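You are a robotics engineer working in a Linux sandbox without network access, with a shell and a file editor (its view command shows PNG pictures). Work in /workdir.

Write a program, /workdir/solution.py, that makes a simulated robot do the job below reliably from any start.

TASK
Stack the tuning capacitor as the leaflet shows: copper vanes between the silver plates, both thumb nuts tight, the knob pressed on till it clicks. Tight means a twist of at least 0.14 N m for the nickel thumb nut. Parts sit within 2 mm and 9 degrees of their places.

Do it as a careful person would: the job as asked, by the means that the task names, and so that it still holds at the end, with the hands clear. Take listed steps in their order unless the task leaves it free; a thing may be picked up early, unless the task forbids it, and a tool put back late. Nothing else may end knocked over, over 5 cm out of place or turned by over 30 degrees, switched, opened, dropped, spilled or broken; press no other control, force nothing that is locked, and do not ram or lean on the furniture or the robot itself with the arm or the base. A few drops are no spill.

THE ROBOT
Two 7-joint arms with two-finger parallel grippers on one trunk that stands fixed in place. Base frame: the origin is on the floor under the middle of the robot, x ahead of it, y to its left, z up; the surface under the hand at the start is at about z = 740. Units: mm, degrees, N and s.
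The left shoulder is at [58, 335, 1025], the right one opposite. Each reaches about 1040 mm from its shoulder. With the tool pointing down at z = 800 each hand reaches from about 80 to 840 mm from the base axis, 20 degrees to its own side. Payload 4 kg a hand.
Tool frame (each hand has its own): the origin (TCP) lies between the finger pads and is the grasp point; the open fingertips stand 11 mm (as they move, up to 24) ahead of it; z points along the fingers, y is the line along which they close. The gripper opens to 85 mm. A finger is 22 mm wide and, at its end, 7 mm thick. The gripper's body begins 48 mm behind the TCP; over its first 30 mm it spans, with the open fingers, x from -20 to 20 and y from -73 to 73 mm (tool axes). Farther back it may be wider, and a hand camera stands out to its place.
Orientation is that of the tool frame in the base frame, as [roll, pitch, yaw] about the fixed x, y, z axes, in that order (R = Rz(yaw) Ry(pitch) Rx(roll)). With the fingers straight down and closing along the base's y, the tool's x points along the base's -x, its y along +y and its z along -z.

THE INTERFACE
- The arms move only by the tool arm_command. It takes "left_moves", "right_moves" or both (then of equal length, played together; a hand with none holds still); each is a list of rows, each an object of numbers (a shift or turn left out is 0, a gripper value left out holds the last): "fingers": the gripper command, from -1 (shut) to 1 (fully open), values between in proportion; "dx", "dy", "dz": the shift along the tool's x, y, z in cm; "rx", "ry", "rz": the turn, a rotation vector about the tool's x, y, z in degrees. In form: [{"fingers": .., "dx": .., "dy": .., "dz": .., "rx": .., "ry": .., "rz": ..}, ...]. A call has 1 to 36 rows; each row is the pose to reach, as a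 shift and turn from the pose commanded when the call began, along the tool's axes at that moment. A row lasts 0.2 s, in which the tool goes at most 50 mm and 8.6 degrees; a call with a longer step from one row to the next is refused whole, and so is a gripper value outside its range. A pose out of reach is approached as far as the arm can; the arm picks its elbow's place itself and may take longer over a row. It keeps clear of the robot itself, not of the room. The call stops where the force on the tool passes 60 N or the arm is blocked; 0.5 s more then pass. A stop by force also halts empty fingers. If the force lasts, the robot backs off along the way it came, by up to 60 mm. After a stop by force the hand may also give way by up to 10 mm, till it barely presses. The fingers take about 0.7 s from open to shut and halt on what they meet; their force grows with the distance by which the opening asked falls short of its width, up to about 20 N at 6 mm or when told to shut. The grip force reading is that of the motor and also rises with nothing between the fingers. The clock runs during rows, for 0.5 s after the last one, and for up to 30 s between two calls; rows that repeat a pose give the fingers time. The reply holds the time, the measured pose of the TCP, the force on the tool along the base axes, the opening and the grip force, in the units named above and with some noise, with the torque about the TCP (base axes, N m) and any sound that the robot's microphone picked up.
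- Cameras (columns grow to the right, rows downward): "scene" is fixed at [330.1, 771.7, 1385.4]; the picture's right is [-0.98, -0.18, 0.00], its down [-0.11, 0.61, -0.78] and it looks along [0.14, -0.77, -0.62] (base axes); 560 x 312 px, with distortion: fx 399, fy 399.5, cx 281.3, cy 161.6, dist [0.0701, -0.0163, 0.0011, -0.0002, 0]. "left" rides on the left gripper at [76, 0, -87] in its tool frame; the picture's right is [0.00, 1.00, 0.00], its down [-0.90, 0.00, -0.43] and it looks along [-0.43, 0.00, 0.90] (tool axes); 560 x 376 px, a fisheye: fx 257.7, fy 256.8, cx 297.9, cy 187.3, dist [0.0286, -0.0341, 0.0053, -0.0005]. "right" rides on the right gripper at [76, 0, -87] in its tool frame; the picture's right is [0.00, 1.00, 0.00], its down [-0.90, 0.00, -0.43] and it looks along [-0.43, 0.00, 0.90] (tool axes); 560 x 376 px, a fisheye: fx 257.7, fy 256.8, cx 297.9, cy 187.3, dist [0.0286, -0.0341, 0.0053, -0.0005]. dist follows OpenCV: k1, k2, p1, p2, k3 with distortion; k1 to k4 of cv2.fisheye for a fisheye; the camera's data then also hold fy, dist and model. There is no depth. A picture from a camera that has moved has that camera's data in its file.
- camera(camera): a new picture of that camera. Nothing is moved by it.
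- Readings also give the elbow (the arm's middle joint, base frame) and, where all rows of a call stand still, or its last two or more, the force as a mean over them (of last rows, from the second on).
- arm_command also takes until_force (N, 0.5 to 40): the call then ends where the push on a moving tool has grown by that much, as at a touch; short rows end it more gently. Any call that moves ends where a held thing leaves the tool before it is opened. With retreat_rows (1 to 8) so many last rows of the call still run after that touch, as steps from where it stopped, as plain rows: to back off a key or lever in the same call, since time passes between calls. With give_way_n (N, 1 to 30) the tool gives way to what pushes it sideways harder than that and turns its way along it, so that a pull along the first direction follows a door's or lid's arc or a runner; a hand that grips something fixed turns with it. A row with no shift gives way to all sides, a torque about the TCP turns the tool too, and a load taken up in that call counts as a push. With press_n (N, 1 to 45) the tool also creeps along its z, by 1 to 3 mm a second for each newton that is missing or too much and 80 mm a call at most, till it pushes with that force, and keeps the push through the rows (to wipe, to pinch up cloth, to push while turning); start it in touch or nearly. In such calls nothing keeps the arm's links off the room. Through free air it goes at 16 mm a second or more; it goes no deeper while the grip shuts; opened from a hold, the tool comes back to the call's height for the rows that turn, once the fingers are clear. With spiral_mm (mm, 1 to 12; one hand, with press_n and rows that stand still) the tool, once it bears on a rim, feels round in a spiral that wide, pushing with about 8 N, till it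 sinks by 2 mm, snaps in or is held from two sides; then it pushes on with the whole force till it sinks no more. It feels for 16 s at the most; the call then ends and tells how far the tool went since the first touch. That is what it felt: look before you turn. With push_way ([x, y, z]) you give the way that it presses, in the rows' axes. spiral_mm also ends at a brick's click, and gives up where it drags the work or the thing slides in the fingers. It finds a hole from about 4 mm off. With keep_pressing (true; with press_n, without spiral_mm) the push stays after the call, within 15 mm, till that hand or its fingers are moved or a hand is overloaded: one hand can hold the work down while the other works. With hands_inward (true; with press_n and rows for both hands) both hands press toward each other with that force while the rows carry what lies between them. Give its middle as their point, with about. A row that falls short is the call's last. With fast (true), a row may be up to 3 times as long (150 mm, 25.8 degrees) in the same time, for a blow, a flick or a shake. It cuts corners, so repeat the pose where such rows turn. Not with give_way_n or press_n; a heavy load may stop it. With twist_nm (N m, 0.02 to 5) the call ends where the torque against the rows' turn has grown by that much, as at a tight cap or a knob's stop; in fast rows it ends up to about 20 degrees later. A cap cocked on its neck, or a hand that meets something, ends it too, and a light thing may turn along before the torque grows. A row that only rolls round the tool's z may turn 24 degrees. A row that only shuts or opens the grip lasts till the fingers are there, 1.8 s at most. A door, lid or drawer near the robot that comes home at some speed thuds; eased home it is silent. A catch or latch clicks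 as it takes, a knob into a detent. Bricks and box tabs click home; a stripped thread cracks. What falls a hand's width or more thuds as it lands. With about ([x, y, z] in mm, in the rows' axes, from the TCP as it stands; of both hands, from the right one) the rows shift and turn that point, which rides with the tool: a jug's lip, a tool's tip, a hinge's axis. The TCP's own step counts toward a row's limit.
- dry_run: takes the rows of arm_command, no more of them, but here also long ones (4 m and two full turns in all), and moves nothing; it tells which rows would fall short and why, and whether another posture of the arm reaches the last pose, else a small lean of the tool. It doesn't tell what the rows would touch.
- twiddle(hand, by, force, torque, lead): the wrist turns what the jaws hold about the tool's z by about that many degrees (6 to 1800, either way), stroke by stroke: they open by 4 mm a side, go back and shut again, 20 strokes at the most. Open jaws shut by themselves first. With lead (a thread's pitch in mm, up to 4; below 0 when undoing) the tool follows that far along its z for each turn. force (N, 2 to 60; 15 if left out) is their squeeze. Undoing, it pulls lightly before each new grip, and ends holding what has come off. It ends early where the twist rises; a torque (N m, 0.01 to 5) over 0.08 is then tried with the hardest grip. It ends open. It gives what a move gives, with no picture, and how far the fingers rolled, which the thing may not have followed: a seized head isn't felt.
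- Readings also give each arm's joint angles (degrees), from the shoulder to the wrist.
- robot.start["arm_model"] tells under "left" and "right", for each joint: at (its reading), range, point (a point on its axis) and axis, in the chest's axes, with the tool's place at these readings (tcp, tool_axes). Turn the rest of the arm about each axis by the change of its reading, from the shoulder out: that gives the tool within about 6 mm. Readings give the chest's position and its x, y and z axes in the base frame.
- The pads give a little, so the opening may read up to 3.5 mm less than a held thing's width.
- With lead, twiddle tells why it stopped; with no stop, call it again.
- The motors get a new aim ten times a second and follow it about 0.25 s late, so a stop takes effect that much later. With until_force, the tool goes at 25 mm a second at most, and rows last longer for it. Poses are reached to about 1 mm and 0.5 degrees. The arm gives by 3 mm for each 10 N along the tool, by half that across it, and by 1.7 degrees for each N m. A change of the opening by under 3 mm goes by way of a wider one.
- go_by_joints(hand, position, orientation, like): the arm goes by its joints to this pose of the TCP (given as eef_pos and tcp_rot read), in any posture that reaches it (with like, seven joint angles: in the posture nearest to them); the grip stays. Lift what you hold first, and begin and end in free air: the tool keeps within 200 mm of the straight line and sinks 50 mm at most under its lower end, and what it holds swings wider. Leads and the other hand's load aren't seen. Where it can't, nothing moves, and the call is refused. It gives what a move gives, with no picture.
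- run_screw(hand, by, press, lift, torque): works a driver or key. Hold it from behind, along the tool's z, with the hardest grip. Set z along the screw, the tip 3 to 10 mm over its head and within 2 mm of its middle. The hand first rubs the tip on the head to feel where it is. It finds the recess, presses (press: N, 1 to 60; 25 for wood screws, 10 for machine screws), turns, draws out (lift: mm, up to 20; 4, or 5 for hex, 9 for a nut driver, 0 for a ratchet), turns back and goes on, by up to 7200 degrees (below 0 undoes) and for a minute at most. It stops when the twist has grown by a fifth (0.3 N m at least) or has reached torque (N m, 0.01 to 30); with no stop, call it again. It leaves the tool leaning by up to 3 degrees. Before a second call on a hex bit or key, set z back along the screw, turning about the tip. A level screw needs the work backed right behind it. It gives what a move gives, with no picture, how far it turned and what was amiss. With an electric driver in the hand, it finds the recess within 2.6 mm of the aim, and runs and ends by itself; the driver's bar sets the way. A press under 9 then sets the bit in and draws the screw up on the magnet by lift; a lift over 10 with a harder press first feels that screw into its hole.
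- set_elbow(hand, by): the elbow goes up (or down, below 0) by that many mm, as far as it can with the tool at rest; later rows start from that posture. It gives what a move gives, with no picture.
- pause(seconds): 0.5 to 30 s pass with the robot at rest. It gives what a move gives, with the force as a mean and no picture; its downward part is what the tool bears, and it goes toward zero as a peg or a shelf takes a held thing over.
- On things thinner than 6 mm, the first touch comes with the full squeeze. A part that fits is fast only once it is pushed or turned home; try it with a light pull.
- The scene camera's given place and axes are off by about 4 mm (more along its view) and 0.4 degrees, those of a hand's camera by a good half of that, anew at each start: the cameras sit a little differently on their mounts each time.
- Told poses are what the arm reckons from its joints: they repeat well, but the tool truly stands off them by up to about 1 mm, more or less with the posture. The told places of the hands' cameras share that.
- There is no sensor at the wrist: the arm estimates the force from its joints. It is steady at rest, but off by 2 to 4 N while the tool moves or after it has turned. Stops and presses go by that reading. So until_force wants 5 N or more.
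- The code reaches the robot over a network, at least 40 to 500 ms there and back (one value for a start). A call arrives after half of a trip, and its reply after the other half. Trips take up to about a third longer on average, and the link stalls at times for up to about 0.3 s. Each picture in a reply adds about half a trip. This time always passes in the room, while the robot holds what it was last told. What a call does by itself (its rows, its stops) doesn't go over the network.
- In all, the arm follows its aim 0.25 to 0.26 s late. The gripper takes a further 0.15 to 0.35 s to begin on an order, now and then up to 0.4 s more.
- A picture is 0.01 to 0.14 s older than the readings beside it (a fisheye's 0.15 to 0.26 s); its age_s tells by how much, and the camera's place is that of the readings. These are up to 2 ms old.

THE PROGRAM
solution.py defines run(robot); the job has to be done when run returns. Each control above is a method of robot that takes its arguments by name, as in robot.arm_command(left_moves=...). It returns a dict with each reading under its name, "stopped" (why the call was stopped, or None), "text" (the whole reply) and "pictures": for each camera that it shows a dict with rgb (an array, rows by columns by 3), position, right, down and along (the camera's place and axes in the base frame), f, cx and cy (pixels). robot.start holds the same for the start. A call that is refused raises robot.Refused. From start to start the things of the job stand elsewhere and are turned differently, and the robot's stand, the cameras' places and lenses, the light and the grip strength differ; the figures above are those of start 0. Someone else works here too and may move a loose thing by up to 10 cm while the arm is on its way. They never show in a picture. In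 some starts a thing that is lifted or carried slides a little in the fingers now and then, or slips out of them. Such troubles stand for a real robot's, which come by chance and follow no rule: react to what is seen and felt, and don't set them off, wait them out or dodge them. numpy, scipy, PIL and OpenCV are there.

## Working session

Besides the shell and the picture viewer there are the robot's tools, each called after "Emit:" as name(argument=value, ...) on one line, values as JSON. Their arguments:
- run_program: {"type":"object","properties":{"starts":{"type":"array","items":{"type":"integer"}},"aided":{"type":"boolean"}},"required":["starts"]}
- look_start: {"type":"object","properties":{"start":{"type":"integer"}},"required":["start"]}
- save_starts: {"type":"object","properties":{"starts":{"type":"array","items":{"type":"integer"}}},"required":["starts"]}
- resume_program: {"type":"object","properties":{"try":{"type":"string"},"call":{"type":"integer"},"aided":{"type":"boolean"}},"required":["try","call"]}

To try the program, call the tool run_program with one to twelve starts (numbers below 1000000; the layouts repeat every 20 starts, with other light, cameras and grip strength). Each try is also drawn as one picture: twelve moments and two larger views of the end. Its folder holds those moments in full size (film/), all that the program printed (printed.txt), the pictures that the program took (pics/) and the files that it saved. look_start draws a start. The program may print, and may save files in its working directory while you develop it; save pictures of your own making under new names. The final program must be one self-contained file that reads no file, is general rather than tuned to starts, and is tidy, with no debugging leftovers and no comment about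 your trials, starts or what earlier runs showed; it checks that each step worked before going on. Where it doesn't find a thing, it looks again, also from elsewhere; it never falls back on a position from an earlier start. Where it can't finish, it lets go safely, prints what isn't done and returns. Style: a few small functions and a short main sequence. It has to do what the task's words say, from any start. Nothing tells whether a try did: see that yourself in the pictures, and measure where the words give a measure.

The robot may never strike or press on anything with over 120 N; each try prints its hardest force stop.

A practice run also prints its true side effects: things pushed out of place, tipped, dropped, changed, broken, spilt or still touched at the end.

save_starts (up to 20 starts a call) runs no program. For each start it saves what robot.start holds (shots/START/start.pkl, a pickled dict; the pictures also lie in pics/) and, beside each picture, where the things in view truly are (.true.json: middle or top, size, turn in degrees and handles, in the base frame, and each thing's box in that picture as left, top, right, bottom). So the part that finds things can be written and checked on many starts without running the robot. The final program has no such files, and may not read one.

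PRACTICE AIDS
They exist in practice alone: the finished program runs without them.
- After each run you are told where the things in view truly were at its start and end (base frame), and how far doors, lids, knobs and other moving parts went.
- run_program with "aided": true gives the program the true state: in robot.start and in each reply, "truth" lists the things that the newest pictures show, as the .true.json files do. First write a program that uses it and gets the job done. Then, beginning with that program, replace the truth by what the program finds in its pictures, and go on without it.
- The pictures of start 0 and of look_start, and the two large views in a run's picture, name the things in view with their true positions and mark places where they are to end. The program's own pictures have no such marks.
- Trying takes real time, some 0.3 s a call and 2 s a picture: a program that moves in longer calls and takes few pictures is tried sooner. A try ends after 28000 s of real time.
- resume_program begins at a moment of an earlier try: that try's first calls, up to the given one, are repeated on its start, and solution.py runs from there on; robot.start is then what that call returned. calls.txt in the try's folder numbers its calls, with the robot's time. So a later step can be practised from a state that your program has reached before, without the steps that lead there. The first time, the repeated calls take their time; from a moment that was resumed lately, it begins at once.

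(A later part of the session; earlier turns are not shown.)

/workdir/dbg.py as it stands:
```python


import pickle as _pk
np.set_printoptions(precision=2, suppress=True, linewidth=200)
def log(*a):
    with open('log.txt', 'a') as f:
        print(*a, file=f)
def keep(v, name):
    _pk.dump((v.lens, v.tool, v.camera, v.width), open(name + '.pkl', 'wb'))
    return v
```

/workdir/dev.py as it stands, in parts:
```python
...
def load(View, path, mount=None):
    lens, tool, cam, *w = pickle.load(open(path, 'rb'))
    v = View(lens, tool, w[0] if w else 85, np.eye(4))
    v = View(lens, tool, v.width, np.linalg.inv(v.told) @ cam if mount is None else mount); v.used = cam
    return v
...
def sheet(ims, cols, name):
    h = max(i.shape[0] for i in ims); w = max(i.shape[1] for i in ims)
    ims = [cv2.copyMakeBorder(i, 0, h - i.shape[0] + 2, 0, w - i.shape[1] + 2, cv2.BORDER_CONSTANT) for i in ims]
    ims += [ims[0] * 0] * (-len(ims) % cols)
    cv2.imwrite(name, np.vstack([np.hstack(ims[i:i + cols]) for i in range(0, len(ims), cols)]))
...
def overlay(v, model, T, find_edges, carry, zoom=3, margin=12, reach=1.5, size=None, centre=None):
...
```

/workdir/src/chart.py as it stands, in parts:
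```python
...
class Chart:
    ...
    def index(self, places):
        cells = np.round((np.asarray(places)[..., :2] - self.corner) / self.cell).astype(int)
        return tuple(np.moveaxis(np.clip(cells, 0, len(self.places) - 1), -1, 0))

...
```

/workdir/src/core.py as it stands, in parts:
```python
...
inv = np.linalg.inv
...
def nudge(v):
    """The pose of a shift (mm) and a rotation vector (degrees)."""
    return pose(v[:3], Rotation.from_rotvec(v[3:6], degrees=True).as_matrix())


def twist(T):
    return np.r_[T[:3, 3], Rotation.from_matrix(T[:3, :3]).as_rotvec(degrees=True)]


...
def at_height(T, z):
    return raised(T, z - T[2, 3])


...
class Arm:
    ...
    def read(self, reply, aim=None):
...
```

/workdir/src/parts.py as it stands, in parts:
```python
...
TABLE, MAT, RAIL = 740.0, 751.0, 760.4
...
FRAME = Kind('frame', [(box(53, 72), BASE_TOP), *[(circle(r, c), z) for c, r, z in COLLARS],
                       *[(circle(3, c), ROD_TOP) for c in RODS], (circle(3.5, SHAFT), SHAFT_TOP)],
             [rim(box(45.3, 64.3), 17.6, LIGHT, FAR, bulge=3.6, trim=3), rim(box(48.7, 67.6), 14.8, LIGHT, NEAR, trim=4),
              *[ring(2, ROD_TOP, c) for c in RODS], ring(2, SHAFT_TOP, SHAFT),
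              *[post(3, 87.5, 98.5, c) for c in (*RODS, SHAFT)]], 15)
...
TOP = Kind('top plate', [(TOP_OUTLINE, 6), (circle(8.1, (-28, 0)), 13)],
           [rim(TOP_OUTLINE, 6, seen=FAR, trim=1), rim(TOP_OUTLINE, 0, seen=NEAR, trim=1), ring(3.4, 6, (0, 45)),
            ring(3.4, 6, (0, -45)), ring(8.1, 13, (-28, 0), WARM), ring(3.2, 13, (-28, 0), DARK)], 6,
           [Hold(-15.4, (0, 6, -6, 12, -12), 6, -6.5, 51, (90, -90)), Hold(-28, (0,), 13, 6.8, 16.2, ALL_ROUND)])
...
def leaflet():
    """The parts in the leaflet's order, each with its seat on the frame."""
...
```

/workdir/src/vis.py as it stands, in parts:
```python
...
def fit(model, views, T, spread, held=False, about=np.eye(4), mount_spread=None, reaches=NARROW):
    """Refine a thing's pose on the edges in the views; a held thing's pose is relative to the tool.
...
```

```bash
cd /workdir && cat src/chart.py src/plan.py src/dbg.py build.py
```

```text
# ---------------------------------------------------------------- finding the things

class Chart:
    """A square of the bench as seen from straight above, blended from the views that look down on it most steeply."""

    def __init__(self, views, centre, half, z, cell=1.0, mat=None):
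        self.cell, self.corner = cell, np.array(centre[:2], float) - half
        steps = np.arange(0, 2 * half + cell / 2, cell)
        self.places = self.corner + np.stack(np.meshgrid(steps, steps, indexing='ij'), -1)
        self.off_mat = np.zeros(self.places.shape[:2]) if mat is None else beyond(MAT_OUTLINE, mat, self.places)
        self.points = points = np.dstack([self.places, z - (MAT - TABLE) * (self.off_mat > 1)])
        total, colour = 1e-12, 0
        for view in views:
            pixels = view.project(points)
            sight = view.camera[:3, 3] - points
            weight = view.clear(pixels) * (sight[..., 2] / np.linalg.norm(sight, axis=2)) ** 16
            total, colour = total + weight, colour + weight[..., None] * view.sample(pixels)
        self.seen = total > 1e-6
        self.rgb = np.maximum(colour / total[..., None], 0)
        self.blue = (self.rgb[..., 2] - self.rgb[..., 0]) / (self.rgb.sum(2) + 30)

    def index(self, places):
        cells = np.round((np.asarray(places)[..., :2] - self.corner) / self.cell).astype(int)
        return tuple(np.moveaxis(np.clip(cells, 0, len(self.places) - 1), -1, 0))

    def grain(self, image):
        """For each cell the direction in which an image changes, as a complex number of twice that angle."""
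        gx, gy = np.gradient(np.atleast_3d(cv2.GaussianBlur(image, (0, 0), 0.9)), axis=(0, 1))
        grain = np.sum((gx + 1j * gy) ** 2, 2)
        return grain / (np.abs(grain) + 0.0016) * self.seen

    def brass(self):
        """How much each cell looks like the middle of a small brass thing."""
        warm = np.clip(-self.blue / 0.15 - 0.4, 0, 1)
        return cv2.GaussianBlur(warm, (0, 0), 3.5 / self.cell) - cv2.GaussianBlur(warm, (0, 0), 9 / self.cell)

    def search(self, edges, yaws, apart, bonus=0, image=None):
        """The poses at which the chart's edges run like the given ones, best first."""
        edges, grain = edges[edges[:, 5] == 0], self.grain(np.log(self.rgb + 40) if image is None else image)
        n = int(np.linalg.norm(edges[:, :2], axis=1).max() / self.cell) + 3
        score, best = np.zeros(grain.shape), np.zeros(grain.shape)
        for yaw in yaws:
            R, kernel = turn('z', yaw)[:2, :2], np.zeros((2 * n + 1, 2 * n + 1), complex)
            cells = np.round(edges[:, :2] @ R.T / self.cell).astype(int) + n
            np.add.at(kernel, tuple(cells.T), -(edges[:, 3:5] @ R.T @ [1, 1j]) ** 2 / len(edges))
            here = sum(cv2.filter2D(f(grain).astype(np.float32), -1, f(kernel).astype(np.float32)) for f in (np.real, np.imag))
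            score, best = np.maximum(score, here), np.where(here > score, yaw, best)
        score += bonus
        while score.max() > 0.4:
            cell = np.unravel_index(score.argmax(), score.shape)
            self.score = score[cell]  # dev
            yield pose(self.points[cell], turn('z', best[cell]))
            score[np.linalg.norm(self.places - self.places[cell], axis=2) < apart] = 0


def beyond(outline, T, places):
    """How far places lie outside a convex outline that stands at a pose (below 0: inside)."""
    corners = carry(T, np.c_[outline, np.zeros(len(outline))])[:, :2]
    sides = np.roll(corners, -1, 0) - corners
    normals = sides[:, ::-1] * (1, -1) / np.linalg.norm(sides, axis=1)[:, None]
    return np.max(places[..., :2] @ normals.T - np.sum(corners * normals, 1), -1)


def nearest(views, T, count=3):
    """The views that show a place from closest by."""
    shown = [view for view in views if view.clear(view.project(T[None, :3, 3]))[0]]
    return sorted(shown, key=lambda view: np.linalg.norm(view.camera[:3, 3] - T[:3, 3]))[:count]


def along_sight(view, T, z):
    """The pose at another height that shows at the same place in a view."""
    sight = T[:3, 3] - view.camera[:3, 3]
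    return pose(sight * (z - T[2, 3]) / sight[2]) @ T


def spread(kind, shift, rise=0.0, tilt=0.0):
    return [shift, shift, rise, tilt, tilt, 0 if kind.round else shift]


def best_of(fits):
    return max(fits, key=lambda fitted: fitted[1], default=(None, 0.0))


def colours(view, P, radius):
    return view.sample(view.project(carry(P, np.c_[circle(radius, n=12), np.full(12, SPACER.level)]))[None])[0]


def upright(view, P):
    """Whether a spacer shows its dark bore from above."""
    return colours(view, P, 1.5).mean() < 0.6 * np.percentile(colours(view, P, 5.2).mean(1), 30)


def lying_spacer(view, T):
    """A spacer on its side, told by its brass colour and the gleam along its back: its pose, and how well it fits."""
    patch, middle = Chart([view], T[:2, 3], 20, T[2, 3] + 9, 0.5), T[:2, 3]
    brass = patch.blue < min(np.percentile(patch.blue, 40) - 0.1, -0.06)
    for _ in range(6):
        distance = np.linalg.norm(patch.places - middle, axis=2)
        if not brass[distance < 9].any():
            return T, 0.0
        middle = patch.places[brass & (distance < 9)].mean(0)
    light, back = patch.rgb.mean(2), distance < 3.5
    gx, gy = np.gradient(light)
    across = np.sum((gx + 1j * gy)[back] ** 2)
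    shiny = light[back].std() > 0.11 * light[back].mean() and abs(across) > 0.25 * np.sum((gx ** 2 + gy ** 2)[back])
    share = brass[distance < 5.5].mean() - 2 * brass[(distance > 9.5) & (distance < 13)].mean()
    log('     brassy', round(light[back].std() / light[back].mean(), 2), round(abs(across) / np.sum((gx ** 2 + gy ** 2)[back] + 1e-9), 2), round(share, 2))  # dev
    return pose([*middle, T[2, 3]], turn('z', np.degrees(np.angle(across)) / 2 + 90)), share * shiny


def examine(kind, views, guesses):
    """Fit a part from the best of some guesses, level or else askew: (part, share of its edges that are there)."""
    P, share = best_of(fit(kind.edges, views, T, spread(kind, 4), reaches=WIDE) for T in guesses)
    if kind is SPACER and not (share > 0.62 and upright(views[0], P)):
        kind, (P, share) = LYING, best_of(lying_spacer(views[0], T) for T in guesses)
    elif not kind.round:
        askew, better = fit(kind.edges, views, P, spread(kind, 4, 8, 10), reaches=WIDE)
        if better > share + 0.1:
            P, share = askew, better
    return Part(kind, P), share


def confirm(part, views):
    """A part's exact pose from the views so far, and how well the last of them shows it there."""
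    kind, P = part
    if kind is LYING:
        Q, share = lying_spacer(views[-1], P)
        return pose(Q[:3, 3], P[:3, :3]), share
    P = fit(kind.edges, views, P, spread(kind, 3, 0.5))[0]
    return P, fit(kind.edges, views[-1:], P, spread(kind, 0.3))[1]


def find_mat(views):
    chart = Chart(views, (550, 50), 600, MAT, 4)
    return next(chart.search(MAT_EDGES, range(-90, 90, 2), 30, image=2 * chart.blue), None)


def find_frame(views, mat, edges):
    guesses = Chart(views, mat[:2, 3], 360, MAT + FRAME.level, 2).search(FRAME.edges[FRAME.edges[:, 2] < 30], range(0, 180, 3), 40)
    guesses = islice((at_height(T, MAT) for T in guesses if beyond(MAT_OUTLINE, mat, T[:3, 3]) < 50), 4)
    F, share = best_of(fit(edges, nearest(views, T, 2), turned(T, yaw), [5, 5, 3, 0, 0, 3], reaches=(10, 8) + WIDE)
                       for T in guesses for yaw in (0, 180))
    log('frame', F is not None and twist(F), round(share, 2))  # dev
    return at_height(F, MAT) if share > 0.4 else None


def find_parts(views, mat, frame, wanted):
    """The loose parts on and round the mat, up to the wanted number of each kind."""
    parts = []
    for kind in (PLATE, TOP, VANE, KNOB, NUT, SPACER):
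        if not wanted[kind]:
            continue
        chart = Chart(views, mat[:2, 3], 380, MAT + kind.level + 9 * (kind in (PLATE, TOP)), 1 if kind.radius < 15 else 2, mat)
        found = []
        yaws, bonus = [0] if kind.round else range(0, 360, 4), chart.brass() if kind is SPACER else 0
        for T in islice(chart.search(kind.edges, yaws, max(10, 0.9 * kind.radius), bonus), 60):
            off, near = beyond(MAT_OUTLINE, mat, T[:3, 3]), nearest(views, T)
            taken = kind.radius < 25 and any(beyond(k.outline, P, T[:3, 3]) < 2 for k, P in [(FRAME, frame), *parts])
            if off > 100 or not near or taken or beyond(FRAME.outline, frame, T[:3, 3]) < -25:
                continue
            on_rails, on_mat, on_table = (raised(along_sight(near[0], T, z + kind.level), -kind.level) for z in (RAIL, MAT, TABLE))
            off = beyond(MAT_OUTLINE, mat, (on_mat[:3, 3] + on_table[:3, 3]) / 2)
            part, share = examine(kind, near, [on_table] if off > 2.5 else [on_mat, on_rails][:1 + (kind in (PLATE, TOP))])
            log('  found', kind.name, part.kind is LYING, twist(part.pose), round(chart.score, 2), round(share, 2))  # dev
            if share > 0.55:
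                found.append(part)
            if len(found) == wanted[kind]:
                break
        parts += found
    return parts


# ---------------------------------------------------------------- choosing a hold

PLAY, TRAVEL = 8, 905.0
BODY = [((-20, 20), (-67, 67), (-90, -48)), ((-38, 38), (-38, 38), (-130, -78)),
        ((-57, -28), (-30, 30), (-130, -86)), ((38, 97), (-30, 30), (-115, -82))]

Plan = namedtuple('Plan', 'cost arm grip width overlap goal drop')
NO_PLAN = Plan(np.inf, None, None, 0, 0, None, 0)


@lru_cache(None)
def gripper_points(width):
    """Points all over the gripper as it shuts on a width."""
    blocks = BODY + [((-half, half), side * np.array(ys), zs)
                     for w in (width, width + PLAY) for half, ys, zs in finger_blocks(w) for side in (1, -1)]
    grids = [np.meshgrid(*[np.linspace(a, b, int(abs(b - a) / 5) + 2) for a, b in (xs, ys)], np.linspace(*zs, 3))
             for xs, ys, zs in blocks]
    return np.vstack([np.stack(grid, -1).reshape(-1, 3) for grid in grids])


def disc(radius):
    return cv2.getStructuringElement(cv2.MORPH_ELLIPSE, (2 * radius + 1, 2 * radius + 1))


class Relief:
    """How high things stand on the bench: the table, the mat, the wooden rails on it and the known things."""

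    def __init__(self, views, mat, things, failed):
        self.failed = failed
        self.chart = chart = Chart(views, mat[:2, 3], 400, RAIL)
        self.off_mat = beyond(MAT_OUTLINE, mat, chart.places)
        wood = (self.off_mat < -5) & (chart.blue < np.median(chart.blue[self.off_mat < 0]) - 0.21)
        known = cv2.dilate(self.draw(things), disc(3)) > 0
        rails = cv2.morphologyEx(np.uint8(wood & ~known), cv2.MORPH_OPEN, disc(1)) > 0
        self.ground = np.select([rails, self.off_mat < 0], [RAIL, MAT], TABLE).astype(np.float32)
        self.spare = ~(rails | known) & (self.off_mat < -5)

    def draw(self, things):
        heights = np.zeros(self.off_mat.shape, np.float32)
        tops = [carry(P, np.c_[outline, np.full(len(outline), z)]) for kind, P in things for outline, z in kind.solids]
        for top in sorted(tops, key=lambda top: top[:, 2].max()):
            cv2.fillPoly(heights, [np.int32(np.column_stack(self.chart.index(top)[::-1]))], top[:, 2].max())
        return heights

    def stand(self, things, wanted):
        """Put these things on the ground; near them, and farther off the mat than need be, the gripper is better not put."""
        self.heights = cv2.dilate(np.maximum(self.ground, self.draw(things)), disc(1))
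        border = max(18, self.off_mat[self.chart.index(wanted[:3, 3])] + 5)
        self.wary = np.maximum(cv2.GaussianBlur(cv2.dilate(self.heights, disc(3)), (0, 0), 1.5), TABLE + 2 * (self.off_mat - border))

    def clearance(self, T, width):
        """How far the gripper must rise from a pose to be clear, and how crowded or ill-tried the place is then."""
        points = carry(T, gripper_points(width))
        cells = self.chart.index(points)
        rise = max(0.0, np.max(self.heights[cells] + 0.6 - points[:, 2]))
        tried = sum(np.abs(twist(inv(failed) @ raised(T, rise))).max() < 5 for failed in self.failed)
        return rise, np.sqrt(np.clip(self.wary[cells] - points[:, 2] - rise, 0, 10).sum()) / 25 + 2 * tried

    def free_spots(self, radius):
        room = cv2.distanceTransform(np.uint8(self.spare & (self.heights < MAT + 1)), cv2.DIST_L2, 5)
        for _ in range(3):
            cell = np.unravel_index(room.argmax(), room.shape)
            if room[cell] > radius:
                yield pose([*self.chart.places[cell], MAT])
            room[np.linalg.norm(self.chart.places - self.chart.places[cell], axis=2) < 100] = 0


def strain(arm, T):
    """How awkward a tool pose and the way down to it are for an arm."""
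    postures = [arm.posture(T), arm.posture(at_height(T, TRAVEL))]
    by_other_arm = np.linalg.norm(T[:2, 3] - arm.shoulder[:2] * (1, -1)) < 280
    if by_other_arm or not -0.5 < T[2, 0] < 0.86 or any(q is None for q in postures):
        return np.inf
    return 0.01 * (tilt_of(T) + sum(max(0, 35 - q[3], q[3] - 130) + (q[6] / 100) ** 4 for q in postures))


def holds(arms, relief, part):
    """All the ways to take a part where it lies, best first."""
    plans = []
    for hold, lean in product(part.kind.holds, (0, 10, -10, 20, -20)):
        dip = np.sin(np.radians(lean))
        for y, aside, heading in product(hold.ys, (0, 5, -5, 8, -8) if hold.width < 15 else (0,), hold.headings):
            grip = pose([hold.x, y, hold.deepest + 11 * abs(dip)], turn('z', heading)) @ pose([aside, 0, 0], downward(0, lean))
            grip = grip @ pose([0, 0, -fingertips(hold.width)])
            strains = [strain(arm, part.pose @ grip) + 0.4 * arms.index(arm) for arm in arms]
            if min(strains) < np.inf:
                rise, crowd = relief.clearance(part.pose @ grip, hold.width)
                overlap = hold.top - hold.deepest - rise - 11 * abs(dip) + aside * dip
                cost = 6 / max(overlap, 0.1) + crowd + 0.008 * aside ** 2 + 0.005 * abs(y)
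                plans += [Plan(cost + extra, arm, raised(grip, rise), hold.width, overlap, None, 0)
                          for arm, extra in zip(arms, strains) if extra < np.inf and overlap > 0.5]
    return sorted(plans, key=lambda plan: plan.cost)


def best_plan(relief, takes, goals, most_drop):
    """Of the ways to take a part, the one that also brings it best to one of the goals, or a little above it."""
    best = NO_PLAN
    for take in takes[:80]:
        for goal in goals:
            cost = take.cost + (strain(take.arm, goal @ take.grip) if take.cost < best.cost else np.inf)
            if cost < best.cost:
                drop, crowd = relief.clearance(goal @ take.grip, take.width)
                cost += 0.03 * drop + 0.5 * crowd
                if drop <= most_drop and cost < best.cost:
                    best = take._replace(cost=cost, goal=goal, drop=drop)
    return best


def tip_under(kind):
    """The height of the tip that a kind of part goes over first."""
    return SHAFT_TOP if kind in (VANE, TOP, KNOB) else ROD_TOP


def plan_seating(arms, relief, part, S):
    if part.kind is LYING:
        return NO_PLAN
    goals = [turned(S, yaw) for yaw in ALL_ROUND] if part.kind.round else [S]
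    most_drop = max(MAT + tip_under(part.kind) - 10 - S[2, 3], 1)
    return best_plan(relief, holds(arms, relief, part), goals, most_drop)


def plan_move(arms, relief, part, S, direct):
    """A plan to lay a part where it can be taken better: a plate along its rails, a spacer on its end, or to a free spot."""
    kind, P = part
    takes, choices = holds(arms, relief, part), []
    spots = [turned(spot, yaw) for spot in relief.free_spots(kind.radius + 10) for yaw in range(0, 360, 30)]
    if kind in (PLATE, TOP):
        shifted = [P @ pose(way) for way in ([(0, 17, 0), (0, -17, 0)] if kind is PLATE else [(14, 0, 0), (-14, 0, 0)])]
        better = [Q for Q in shifted if plan_seating(arms, relief, Part(kind, Q), S).overlap > direct.overlap + 2]
        choices.append(best_plan(relief, takes, better, 1))
    if kind is LYING:
        tipped = [pose([0, 0, 8], turn('y', angle)) @ pose([0, 0, -6.5]) for angle in (56, -56)]
        across = [take for take in takes if abs(take.grip[1, 1]) > 0.99]
        choices.append(best_plan(relief, across, [spot @ T for spot in spots for T in tipped], 0.5))
    if direct.arm is None:
        detour = best_plan(relief, takes, spots, 8 if kind in (PLATE, TOP) else 1)
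        choices.append(detour._replace(cost=detour.cost + 2.5))
    return min(choices, key=lambda plan: plan.cost, default=NO_PLAN)


def plan_for(arms, relief, part, S):
    """The next thing to do with a part: (plan, whether it brings the part to its seat)."""
    direct, hold = plan_seating(arms, relief, part, S), part.kind.holds[0]
    move = plan_move(arms, relief, part, S, direct) if direct.overlap < 0.55 * (hold.top - hold.deepest) else NO_PLAN
    return (move, False) if move.arm else (direct, True)


def laid(kind, goal):
    """A part as it comes to rest when let go at a goal."""
    if kind is LYING and tilt_of(goal) > 40:
        middle = carry(goal, [0, 0, 6.5]) - 7 * np.sign(goal[2, 0]) * goal[:3, 0]
        return Part(SPACER, pose([*middle[:2], MAT]))
    return Part(kind, goal)


import pickle as _pk
np.set_printoptions(precision=2, suppress=True, linewidth=200)
_N = [0]
def log(*a):
    with open('log.txt', 'a') as f:
        print(*a, file=f)
    with open('trace.txt', 'a') as f:
        print(*a, file=f)
def trace(arm):
    r = arm.reply
    with open('trace.txt', 'a') as f:
        print('      .', r.get('t'), arm.side[0], arm.tool[:3, 3], 'w', arm.width, 'F', arm.force, r.get('stopped') or '', r.get('heard') or '', file=f)
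def keep(v):
    _N[0] += 1
    _pk.dump((v.lens, v.tool, v.camera, v.width), open(f'v{_N[0]:03d}.pkl', 'wb'))
    with open('trace.txt', 'a') as f:
        print('      view', _N[0], file=f)
def describe(p, P):
    if p.arm is None: return 'NONE'
    def hl(T): return f"h{np.degrees(np.arctan2(-T[1,0],-T[0,0])):.0f}/l{np.degrees(np.arcsin(-T[2,0])):.0f}"
    return f"{P[:3,3].round()} {p.arm.side[0]} c{p.cost:.1f} w{p.width} ov{p.overlap:.1f} at{carry(p.grip,[0,0,fingertips(p.width)])[:2].round()} {hl(P@p.grip)}>{hl(p.goal@p.grip)} drop{p.drop:.1f} v{_N[0]}"
import sys
s=''.join(open(f'src/{n}.py').read() for n in 'core vis parts chart plan job'.split())
if 'final' in sys.argv:
    s=''.join(l for l in s.splitlines(True) if not l.rstrip().endswith('# dev'))
else:
    s+=open('src/dbg.py').read()
    for extra in sys.argv[1:]: s+='\n'+open(extra).read()
open('solution.py','w').write(s); compile(s,'solution.py','exec'); print(len(s.splitlines()),'lines')
```

```bash
cd /workdir; cat sm.py lg.py s2.py; ls
```

```text
import sys,re,glob
# sm.py run: one summary per start
for d in sorted(glob.glob(f'runs/{int(sys.argv[1]):03d}_start*'),key=lambda d:int(d.split('start')[1])):
    L=open(d+'/log.txt').read().split('\n'); st=0; ev=[]; N=0
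    for l in L:
        if l.startswith('STEP'): st=int(l.split()[1]); t=l.split()[-1]
        if l.startswith('MISHAP'): ev.append(f'{st}:'+re.sub(r'the |is |silver |copper |thumb ','',l[7:]).rsplit(' ',1)[0])
        if 'BLOCKED' in l: ev.append(f'{st}:blk')
        if 'SPIRAL' in l: ev.append(f'{st}:spiral')
        if 'STOPPED' in l: ev.append(f'{st}:stop{l.split()[1]}')
        if l.startswith('  held') and not N: N=l.split()[-1]
    pr=open(d+'/printed.txt').read().strip().split('\n')[-1][:50]
    out=[]
    for e in ev:
        if out and out[-1][0]==e: out[-1][1]+=1
        else: out.append([e,1])
    print(d.split('start')[1],f'N{N} t{t}',pr,'|','; '.join(e+(f' x{n}' if n>1 else '') for e,n in out))
import sys,re
# lg.py run start [first last]: compact log
L=open(f'runs/{int(sys.argv[1]):03d}_start{sys.argv[2]}/log.txt').read().split('\n')
a,b=(int(sys.argv[3]),int(sys.argv[4])) if len(sys.argv)>3 else (0,99); st=0; out=''
for l in L:
    if l.startswith('STEP'): st=int(l.split()[1])
    if not a<=st<=b or (('found' in l or 'brassy' in l) and 'all' not in sys.argv): continue
    l=re.sub(r'-?\d+\.\d\d+',lambda m:f'{float(m.group()):.2f}' if abs(float(m.group()))<1 else f'{float(m.group()):.1f}',l)
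    l=re.sub(r'-?\b0\.(?![0-9])','0',l); l=re.sub(r' +',' ',l).replace('[ ','[').replace(' ]',']').replace(' 0 0 0]',']').replace('0.','.') if 0 else re.sub(r' +',' ',l).replace('[ ','[').replace(' ]',']').replace(' 0 0 0]',']')
    l=re.sub(r"'chest axes.*?\]\]', ",'',l).replace('the twist at the wrist rose to the ','').replace('fingers ','')
    l=l.replace(' False','').replace('silver ','').replace('copper ','')
    out+=('\n' if not l.startswith(' ') else ' |')+l
print(out)
from dev import *
def trace(a): pass
def log(*a): pass
for f in 'core vis parts chart'.split(): exec(open('src/'+f+'.py').read())
import json,glob,re
def truth(s):
    th=[]
    for f in glob.glob(f'shots/{s%20}/**/*.true.json',recursive=True):
        for t in json.load(open(f))['things']:
            if not any(t['name']==u['name'] and t['centre']==u['centre'] for u in th): th.append(t)
    return th
if __name__=='__main__':
  ims=[]
  for s,n in [(2,34),(2,95),(2,103),(18,49),(18,52),(18,60),(18,68),(18,76),(18,77)]:
    v=load(View,f'runs/013_start{s}/v{n:03d}.pkl')
    c=Chart([v],v.tool[:2,3],40,TABLE+10)
    b=c.brass(); cell=np.unravel_index(b.argmax(),b.shape); P=pose([*c.places[cell],TABLE])
    px=v.project(carry(P,[[0,0,7]]))[0]; z=7
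    M=np.array([[z,0,-(px[0]-20)*z],[0,z,-(px[1]-20)*z]]); im=cv2.warpAffine(bgr(v.rgb),M,(40*z,40*z),flags=cv2.INTER_CUBIC)
    ims.append(label(im,f'{s}/{n} {P[:2,3].round()}'))
  sheet(ims,5,'v/s.png')
base0.py
build.py
cams.pkl
dbg.py
dev.py
exp.py
expb.py
kin0.py
lg.py
lib0.py
old
old2
pics
reach.py
run2.py
run3.py
run4.py
runs
s1.py
s2.py
s3.py
s4.py
sc.pkl
shapefit.py
shots
sm.py
solution.py
src
start0
t1.py
t10.py
t11.py
t12.py
t13.py
t14.py
t15.py
t16.py
t17.py
t18.py
t19.py
t2.py
t20.py
t3.py
t4.py
t5.py
t6.py
t7.py
t8.py
t9.py
v
vs.pkl
x1.py
x2.py
```

```bash
cd /workdir && python lg.py 16 35 0 9 | cut -c1-700; cat dev.py s1.py | head -70
```

```text
STEP 0 plate 0 0.0
frame [460.4 35.0 755.7 0 0 0.39] 0.76
calibrate left [456.6 34.9 751. 0 0 0.03] 0.84 [-0.39 1.4 4.3 -0.13 0.06 0.19] | inspect plate [-0.45 -0.2 0 0 0 -0.13] 1.0 | plan [464. 230. 760.] l c1.2 w36 ov8.0 at[2. 8.] h90/l0>h90/l0 drop0.0 v13 | near [-0.09 0.03 0.37 0 0 -0.03] 0.97 | held [0.47 0.22 0] 0.98 width 36.0 31.2 | inspect plate [0.54 0.97 0 0 0 0.25] 1.0 | plan True [464. 214. 760.] l c1.7 w36 ov6.1 at[2. 23.] h90/l-10>h90/l-10 drop6.1 v16 | near [-0.02 -0.34 0.53 0 0 -0.14] 0.97 | held [0.59 -0.29 0.01 0 0 -0.35] 0.95 width 36.0 30.7 | frame [0.14 -0.07 -0.22 0 0 0.03] 0.63 | same [0.11 0.08 -0.01 0 0 0.13] 0.82 slid [0.09 0.48 0.28 -1.1 0.03 0.17] 0.83 | down 6.8 6.1  | seated [0.33 -0.4 2.5 0 0 0.39] 0.73
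MISHAP the plate is not on its seat 156.5
STEP 0 plate 1 156.5
frame [457.0 35.2 751.2 0 0 0.13] 0.69 | inspect plate [-0.27 0.02 0 0 0 0.26] 1.0 | plan [534. 230. 760.] l c1.1 w36 ov8.0 at[2. -8.] h90/l0>h90/l0 drop0.0 v29 | near [-0.18 0.09 0.32 0 0 -0.12] 0.99 | held [0.07 0.42 0.02 0 0 0.23] 0.94 width 36.0 31.1 | inspect plate [0.57 -0.1 0 0 0 0.1] 1.0 | plan True [534. 247. 760.] l c1.3 w36 ov8.0 at[2. 26.] h90/l0>h90/l0 drop5.0 v32 | near [-0.35 0.3 0.31 0 0 -0.01] 0.96 | held [0.22 0.05 0.02 0 0 -0.21] 0.91 width 36.0 30.4 | frame [-0.43 -0.06 -0.21 0 0 -0.02] 0.66 | same [-0.09 -0.12 -0.06 0 0 0.06] 0.76 slid [-0.02 0.29 -0.02 -0.92 0 0.01] 0.78 | down 7.3 5.0  | seated [-0.12 -0.44 2.8 0 0 -0.01] 0.78
MISHAP the plate is not on its seat 261.3
STEP 0 plate 2 261.3
frame [457.4 35.1 751.4 0 0 -0.1] 0.63
MISHAP a part lies where the cannot take it 295.7
STEP 0 plate 3 295.7
frame [457.7 35.1 751.7 0 0 0.19] 0.62
calibrate left [456.7 35.0 751. 0 0 0.13] 0.74 [-0.58 1.1 4.2 -0.16 0.15 0.12]
MISHAP a part lies where the cannot take it 363.0
STEP 0 plate 4 363.0
frame [457.2 34.8 751.2 0 0 -0.16] 0.68 | inspect plate [-0.14 -0.11 0] 1.0 | plan [394. 230. 760.] l c1.2 w36 ov8.0 at[2. 8.] h90/l0>h90/l0 drop0.0 v64 | near [-0.17 0.15 0.35 0 0 0.03] 0.98 | held [0.6 -0.04 0.03 0 0 0.03] 0.97 width 36.0 30.8 | inspect plate [0.4 -0.21 0 0 0 0.18] 0.99 | plan True [394. 213. 760.] l c1.4 w36 ov8.0 at[2. -26.] h90/l0>h90/l0 drop5.0 v67 | near [-0.11 0.06 0.16 0 0 -0.06] 0.98 | held [0.48 0.09 0.01 0 0 -0.02] 0.99 width 36.0 30.5 | frame [-0.68 0 0.16 0 0 0.23] 0.81 | same [-0.13 -0.09 0.02 0 0 -0.04] 0.9 slid [-0.07 0.07 0.07 0.33 0 -0.04] 0.88 | down 8.1 5.0  | seated [-0.44 -0.01 3.5 0 0 0.14] 0.88
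MISHAP the plate is not on its seat 469.8
STEP 0 plate 5 469.8
frame [457.2 34.9 751.5 0 0 0.32] 0.66
MISHAP a part lies where the cannot take it 503.7
STEP 0 plate 6 503.7
frame [457.7 35.1 752.4 0 0 -0.12] 0.68 | inspect plate [0.88 -2.9 0 0 0 -0.09] 0.25
MISHAP the plate is not where it was 550.1
STEP 0 plate 7 550.1
frame [457.5 35.1 751.3 0 0 0.1] 0.6
MISHAP a part lies where the cannot take it 578.7

import pickle, numpy as np, cv2
np.set_printoptions(precision=2, suppress=True, linewidth=200)
def load(View, path, mount=None):
    lens, tool, cam, *w = pickle.load(open(path, 'rb'))
    v = View(lens, tool, w[0] if w else 85, np.eye(4))
    v = View(lens, tool, v.width, np.linalg.inv(v.told) @ cam if mount is None else mount); v.used = cam
    return v
def bgr(im): return np.ascontiguousarray(np.clip(im, 0, 255).astype(np.uint8)[:, :, ::-1])
def sheet(ims, cols, name):
    h = max(i.shape[0] for i in ims); w = max(i.shape[1] for i in ims)
    ims = [cv2.copyMakeBorder(i, 0, h - i.shape[0] + 2, 0, w - i.shape[1] + 2, cv2.BORDER_CONSTANT) for i in ims]
    ims += [ims[0] * 0] * (-len(ims) % cols)
    cv2.imwrite(name, np.vstack([np.hstack(ims[i:i + cols]) for i in range(0, len(ims), cols)]))
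def label(im, t):
    cv2.putText(im, str(t), (3, 13), 0, 0.45, (0, 0, 0), 3); cv2.putText(im, str(t), (3, 13), 0, 0.45, (0, 255, 255), 1); return im
def overlay(v, model, T, find_edges, carry, zoom=3, margin=12, reach=1.5, size=None, centre=None):
    pts, n, found, c, ok = find_edges(v, model, T, reach)
    px = v.project(carry(T, pts))
    if len(px) == 0: px = v.project(carry(T, model[:, :3])); found = px; c = np.zeros(len(px))
    lo = np.floor(px.min(0) - margin); hi = px.max(0) + margin
    if size: lo = np.floor(((lo + hi) / 2 if centre is None else centre) - np.array(size) / 2); hi = lo + size
    M = np.array([[zoom, 0, -lo[0] * zoom], [0, zoom, -lo[1] * zoom]], float)
    im = cv2.warpAffine(bgr(v.rgb), M, tuple(((hi - lo) * zoom).astype(int)), flags=cv2.INTER_CUBIC)
    for p, f, k in zip(px, found, c):
        good = k > 7 and np.linalg.norm(p - f) < 0.9
        cv2.circle(im, tuple(np.round((p - lo) * zoom * 8).astype(int)), 8, (0, 255, 0) if good else (0, 0, 255), -1, cv2.LINE_AA, 3)
    return im
import sys
from dev import *
def trace(a): pass
def log(*a): print(*a)
for f in 'core vis parts chart'.split(): exec(open('src/'+f+'.py').read())
# s1.py run start cols zoom n n n  -> v/s.png
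run,st,cols=sys.argv[1],sys.argv[2],int(sys.argv[3]); z=float(sys.argv[4]); ims=[]
for n in sys.argv[5:]:
    v=load(View,f'runs/{int(run):03d}_start{st}/v{int(n):03d}.pkl'); im=bgr(v.rgb)
    if z>1:
        c=v.project(carry(v.tool,[[0,0,25]]))[0]; w,h=280/z*1.4,188/z*1.6
        M=np.array([[z,0,-(c[0]-w/2*1.0)*z],[0,z,-(c[1]-h/2)*z]]); im=cv2.warpAffine(im,M,(int(w*z),int(h*z)),flags=cv2.INTER_CUBIC)
    else: im=cv2.resize(im,None,fx=z,fy=z,interpolation=cv2.INTER_AREA)
    ims.append(label(im,n))
sheet(ims,cols,'v/s.png')
```

```bash
cd /workdir && cat > t21.py <<'EOF'
# offline: seated check on the saved views of a run
import sys,re,glob
from dev import *
def trace(a): pass
def log(*a): pass
for f in 'core vis parts chart plan'.split(): exec(open('src/'+f+'.py').read())
steps=list(leaflet())
def nums(s): return np.array([float(x) for x in re.findall(r'-?\d+\.?\d*(?:e-?\d+)?',s)])
def events(d):
    F=None; n=0; st=0
    for l in open(d+'/trace.txt'):
        if l.startswith('STEP'): st=int(l.split()[1])
        elif l.startswith('calibrate') or l.startswith('frame'):
            F=nudge(nums(l[l.index('['):l.index(']')])); F=at_height(F,MAT)
        elif l.startswith('  frame'): F=F@nudge(nums(l[l.index('['):l.index(']')]))
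        elif l.startswith('      view'): n=int(l.split()[1])
        elif l.startswith('  seated'): yield st,n,F,nums(l)
if __name__=='__main__':
  for d in sorted(glob.glob(f'runs/{int(sys.argv[1]):03d}_start*')):
    out={}
    for st,n,F,old in events(d):
        v=load(View,f'{d}/v{n:03d}.pkl'); kind,seat=steps[st]
        G,sh=fit(FRAME.edges,[v],F,[3,3,1,0,0,2])
        P,s=fit(kind.edges,[v],G@seat,[0.5,0.5,3,0,0,0 if kind.round else 2])
        out.setdefault(kind.name.split()[-1][:3] if kind is not TOP else 'top',[]).append(f'{old[2]:.1f}>{(inv(G@seat)@P)[2,3]:.1f}/{s*100:.0f}')
    print(d[-2:],' '.join(k+': '+' '.join(x) for k,x in out.items()))
EOF
python t21.py 16
```

```text
21 pla: 0.7>0.3/75 0.9>0.6/91 1.6>1.8/89 0.3>0.3/90 spa: -0.3>-0.6/84 -0.5>-0.1/80 -0.6>-0.3/57 -1.4>-1.3/80 0.1>-0.2/82 -0.3>0.2/91 -0.7>-1.8/84 van: -1.0>-1.1/80 -0.8>-0.8/81 0.1>0.1/72
22 pla: 0.8>0.5/77 0.7>0.4/90 1.6>1.4/89 0.8>-0.1/91 spa: -0.1>-1.2/88 0.1>-0.6/85 0.2>0.1/64 -0.1>-0.7/76 -1.0>-0.6/77 -0.4>-0.8/89 -0.9>-1.0/89 van: -0.1>-0.9/71 -0.5>-1.1/71 -0.3>-0.6/84
26 pla: 0.6>0.3/90 1.0>0.8/89 0.5>0.5/66 -0.0>0.1/94 spa: -0.8>-0.7/90 -0.2>-1.1/79 -0.7>-0.5/61 -0.1>-0.3/83 0.0>-0.2/83 -0.7>-0.7/91 -1.4>-1.4/88 van: -1.3>-0.7/83 -0.1>0.1/83 -0.5>-0.1/70
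29 pla: 0.8>0.7/84 0.4>0.4/86 0.2>0.5/89 0.0>-0.1/87 spa: -0.8>-1.2/87 -1.1>-2.2/73 0.8>1.2/72 -0.7>-1.1/82 -0.1>-0.5/62 -1.9>-2.0/85 -0.8>-2.0/94 van: -1.1>-1.2/73 -0.9>-0.9/83 -0.3>-0.2/77
30 pla: 1.1>1.1/85 1.4>1.0/84 0.4>0.3/87 0.3>0.3/93 spa: -0.7>-0.3/78 -0.5>-0.6/95 -0.7>-0.4/80 0.8>-1.2/89 -0.1>0.5/76 -0.6>-1.6/72 -0.4>-0.3/88 -1.2>-1.4/86 van: -1.2>-1.2/77 -0.3>-0.7/78 -0.1>-0.2/88 top: -0.6>-0.5/75
31 pla: 0.8>0.5/88 0.8>0.7/76 0.5>0.7/87 -0.2>-0.0/90 spa: 0.0>-0.2/79 0.1>-0.5/87 -1.3>-1.8/62 0.7>0.3/80 -0.3>-0.9/64 -0.3>-0.0/69 -0.5>-0.6/79 -0.3>-1.6/92 van: -0.8>-0.9/86 -0.7>-0.5/84 0.1>0.3/89 top: -0.9>-0.9/87 nut: -0.5>-0.3/72 -0.8>-1.7/76 kno: -0.1>0.5/42
33 pla: 0.9>0.7/86 0.8>0.9/91 0.8>0.7/90 0.6>0.0/93 spa: 0.9>-0.5/75 -0.4>-0.2/72 -0.1>-1.0/75 0.1>0.2/70 -0.1>-0.8/77 -0.6>-0.5/79 -0.8>-0.7/91 -0.7>-0.6/72 van: -0.5>-0.6/88 -0.1>-0.1/79 -0.7>-1.2/70 top: -0.8>-0.2/87 nut: -0.2>-0.2/65 -0.3>-0.5/59 kno: -0.5>-0.3/45
34 pla: 0.6>0.8/83 0.8>1.0/86 0.9>0.8/90 -0.1>-0.2/93 spa: -0.5>-1.0/83 0.2>-1.6/88 -0.0>0.1/75 -0.3>-0.9/74 0.1>-0.4/66 -0.5>-0.4/69 -0.7>-1.9/86 -1.1>-1.4/72 van: -0.9>-0.7/78 0.8>0.8/90 0.7>0.5/89 top: -0.5>-0.7/85 nut: -0.2>-1.0/72 -0.2>-0.3/85 kno: 0.8>0.7/60
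35 pla: 2.5>2.7/73 2.8>2.6/77 3.5>3.6/88
36 pla: 0.6>0.5/86 1.1>1.3/89 0.7>0.7/86 0.1>0.5/88 spa: -0.4>0.0/75 0.9>0.2/71 -0.1>-0.2/70 -0.9>-0.2/51 0.6>0.1/66 0.1>0.3/67 -0.7>-0.5/70 -0.8>-1.5/84 van: -1.2>-1.2/79 -0.5>-0.0/77 -0.7>-0.6/63 top: -1.6>-1.7/74 nut: -0.7>-0.7/52 0.1>-0.9/78 kno: 0.3>0.6/43
```

```bash
cd /workdir && cat > x3.py <<'EOF'
from t21 import *
ims=[]
for s in (35,34):
  d=f'runs/016_start{s}'
  st,n,F,old=next(events(d))
  v=load(View,f'{d}/v{n:03d}.pkl'); kind,seat=steps[st]
  print(s,n,twist(F),twist(v.tool))
  ims.append(overlay(v,np.vstack([FRAME.edges,kind.edges+np.r_[seat[:3,3],np.zeros(8)]]),F,find_edges,carry,zoom=3,size=(230,200)))
sheet(ims,2,'v/s.png')
EOF
python x3.py; ls runs/016_start35 | grep -v pkl
```

```text
35 21 [456.69  34.87 750.78   0.     0.     0.06] [ 473.1    62.1   895.    122.27 -121.86   10.48]
34 21 [505.76 135.1  750.79   0.     0.    -0.05] [ 523.    161.7   895.5   127.23 -127.23    0.11]
calls.txt
film
film.png
log.txt
pics
printed.txt
solution.py
trace.txt
```

View /workdir/v/s.png

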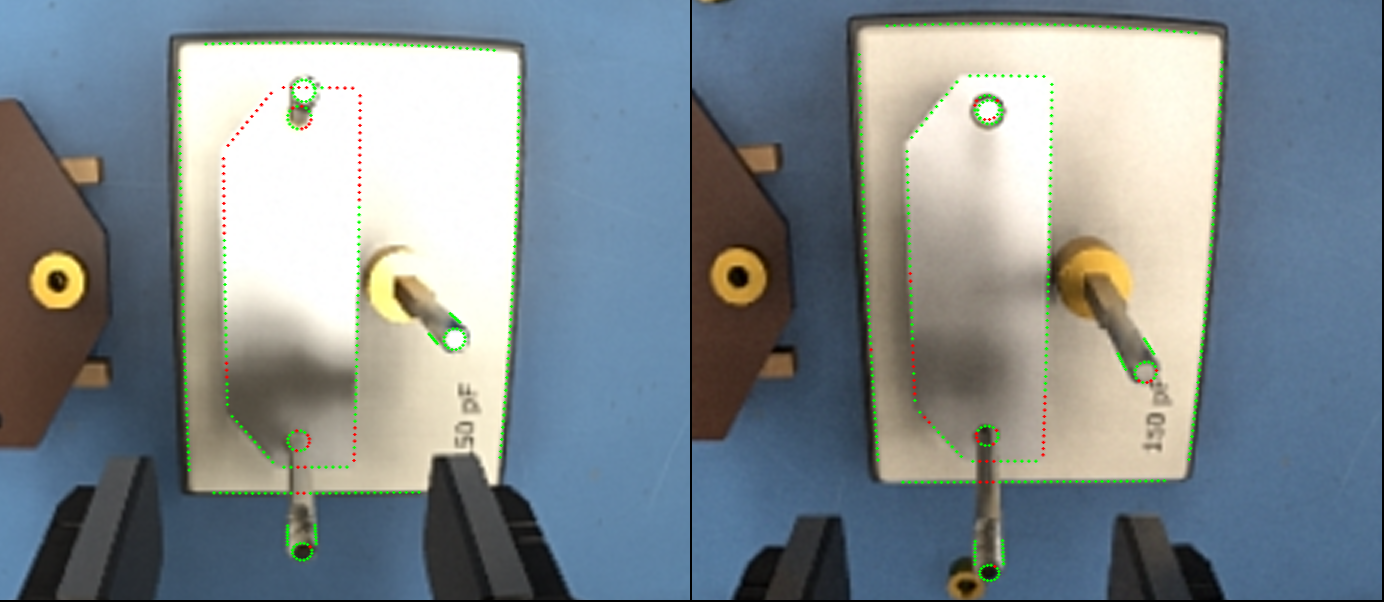

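```bash
cd /workdir && grep -n "found silver\|STEP" runs/016_start35/log.txt | head -40 | cut -c1-130
```

```text
1:STEP 0 silver plate 0 0.0
4:  found silver plate False [533.71 229.88 760.4    0.     0.     0.21] 0.97 0.95
5:  found silver plate False [323.63 229.92 760.4    0.     0.     0.15] 0.96 0.95
6:  found silver plate False [463.96 230.1  760.4    0.     0.     0.17] 0.96 1.0
7:  found silver plate False [393.64 230.01 760.4    0.     0.    -0.13] 0.95 0.92
37:STEP 0 silver plate 1 156.5
39:  found silver plate False [533.88 229.92 760.4    0.     0.    -0.08] 0.96 0.97
40:  found silver plate False [323.61 229.92 760.4    0.     0.    -0.2 ] 0.96 0.91
41:  found silver plate False [393.78 230.02 760.4    0.     0.     0.06] 0.96 1.0
42:  found silver plate False [ 206.74 -168.66  743.02   -2.11   14.86    0.56] 0.61 0.55
72:STEP 0 silver plate 2 261.3
74:  found silver plate False [323.6  229.64 760.4    0.     0.     0.14] 0.97 0.97
75:  found silver plate False [393.71 229.81 760.4    0.     0.    -0.15] 0.94 1.0
76:  found silver plate False [484.34  18.77 751.     0.     0.   178.73] 0.61 0.34
77:  found silver plate False [181.49 248.84 744.83   2.82  -8.42  -2.1 ] 0.57 0.59
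78:  found silver plate False [ 213.83 -242.52  739.21   20.05   -5.97 -176.48] 0.56 0.63
106:STEP 0 silver plate 3 295.7
109:  found silver plate False [323.45 229.6  760.4    0.     0.     0.06] 0.95 0.88
110:  found silver plate False [393.83 229.81 760.4    0.     0.     0.15] 0.95 0.94
111:  found silver plate False [ 487.46   51.09  760.4    -0.     -0.   -179.91] 0.61 0.32
112:  found silver plate False [ 307.46 -292.55  740.      0.      0.     91.96] 0.58 0.76
113:  found silver plate False [178.47 322.21 740.28   1.46  -7.36  -0.87] 0.57 0.57
131:STEP 0 silver plate 4 363.0
133:  found silver plate False [323.82 229.67 760.4    0.     0.     0.1 ] 0.95 0.97
134:  found silver plate False [393.76 229.94 760.4    0.     0.     0.07] 0.95 0.99
135:  found silver plate False [208.84 216.56 750.11   2.67   4.91  -0.9 ] 0.61 0.59
136:  found silver plate False [ 207.15 -201.14  742.94   -7.02   10.57    1.75] 0.61 0.63
166:STEP 0 silver plate 5 469.8
168:  found silver plate False [323.89 229.53 760.4    0.     0.     0.07] 0.96 0.98
169:  found silver plate False [179.99 291.16 740.     0.     0.     0.06] 0.58 0.52
170:  found silver plate False [180.07 346.19 740.     0.     0.     0.02] 0.58 0.5
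171:  found silver plate False [430.31 328.58 743.87 -15.93  15.57  88.99] 0.56 0.74
172:  found silver plate False [ 184.73  237.59  740.     -0.     -0.   -179.49] 0.55 0.55
173:  found silver plate False [ 184.78 -234.35  740.      0.      0.    179.88] 0.55 0.52
174:  found silver plate False [ 185.   -179.36  740.      0.      0.    179.75] 0.55 0.49
175:  found silver plate False [179.47 101.97 740.     0.     0.    -0.2 ] 0.54 0.5
176:  found silver plate False [526.02 333.35 740.     0.     0.    90.28] 0.52 0.62
203:STEP 0 silver plate 6 503.7
205:  found silver plate False [323.61 229.5  760.4    0.     0.     0.16] 0.95 0.93
206:  found silver plate False [ 206.26 -168.58  740.74   -5.02    2.97    1.82] 0.62 0.55
```

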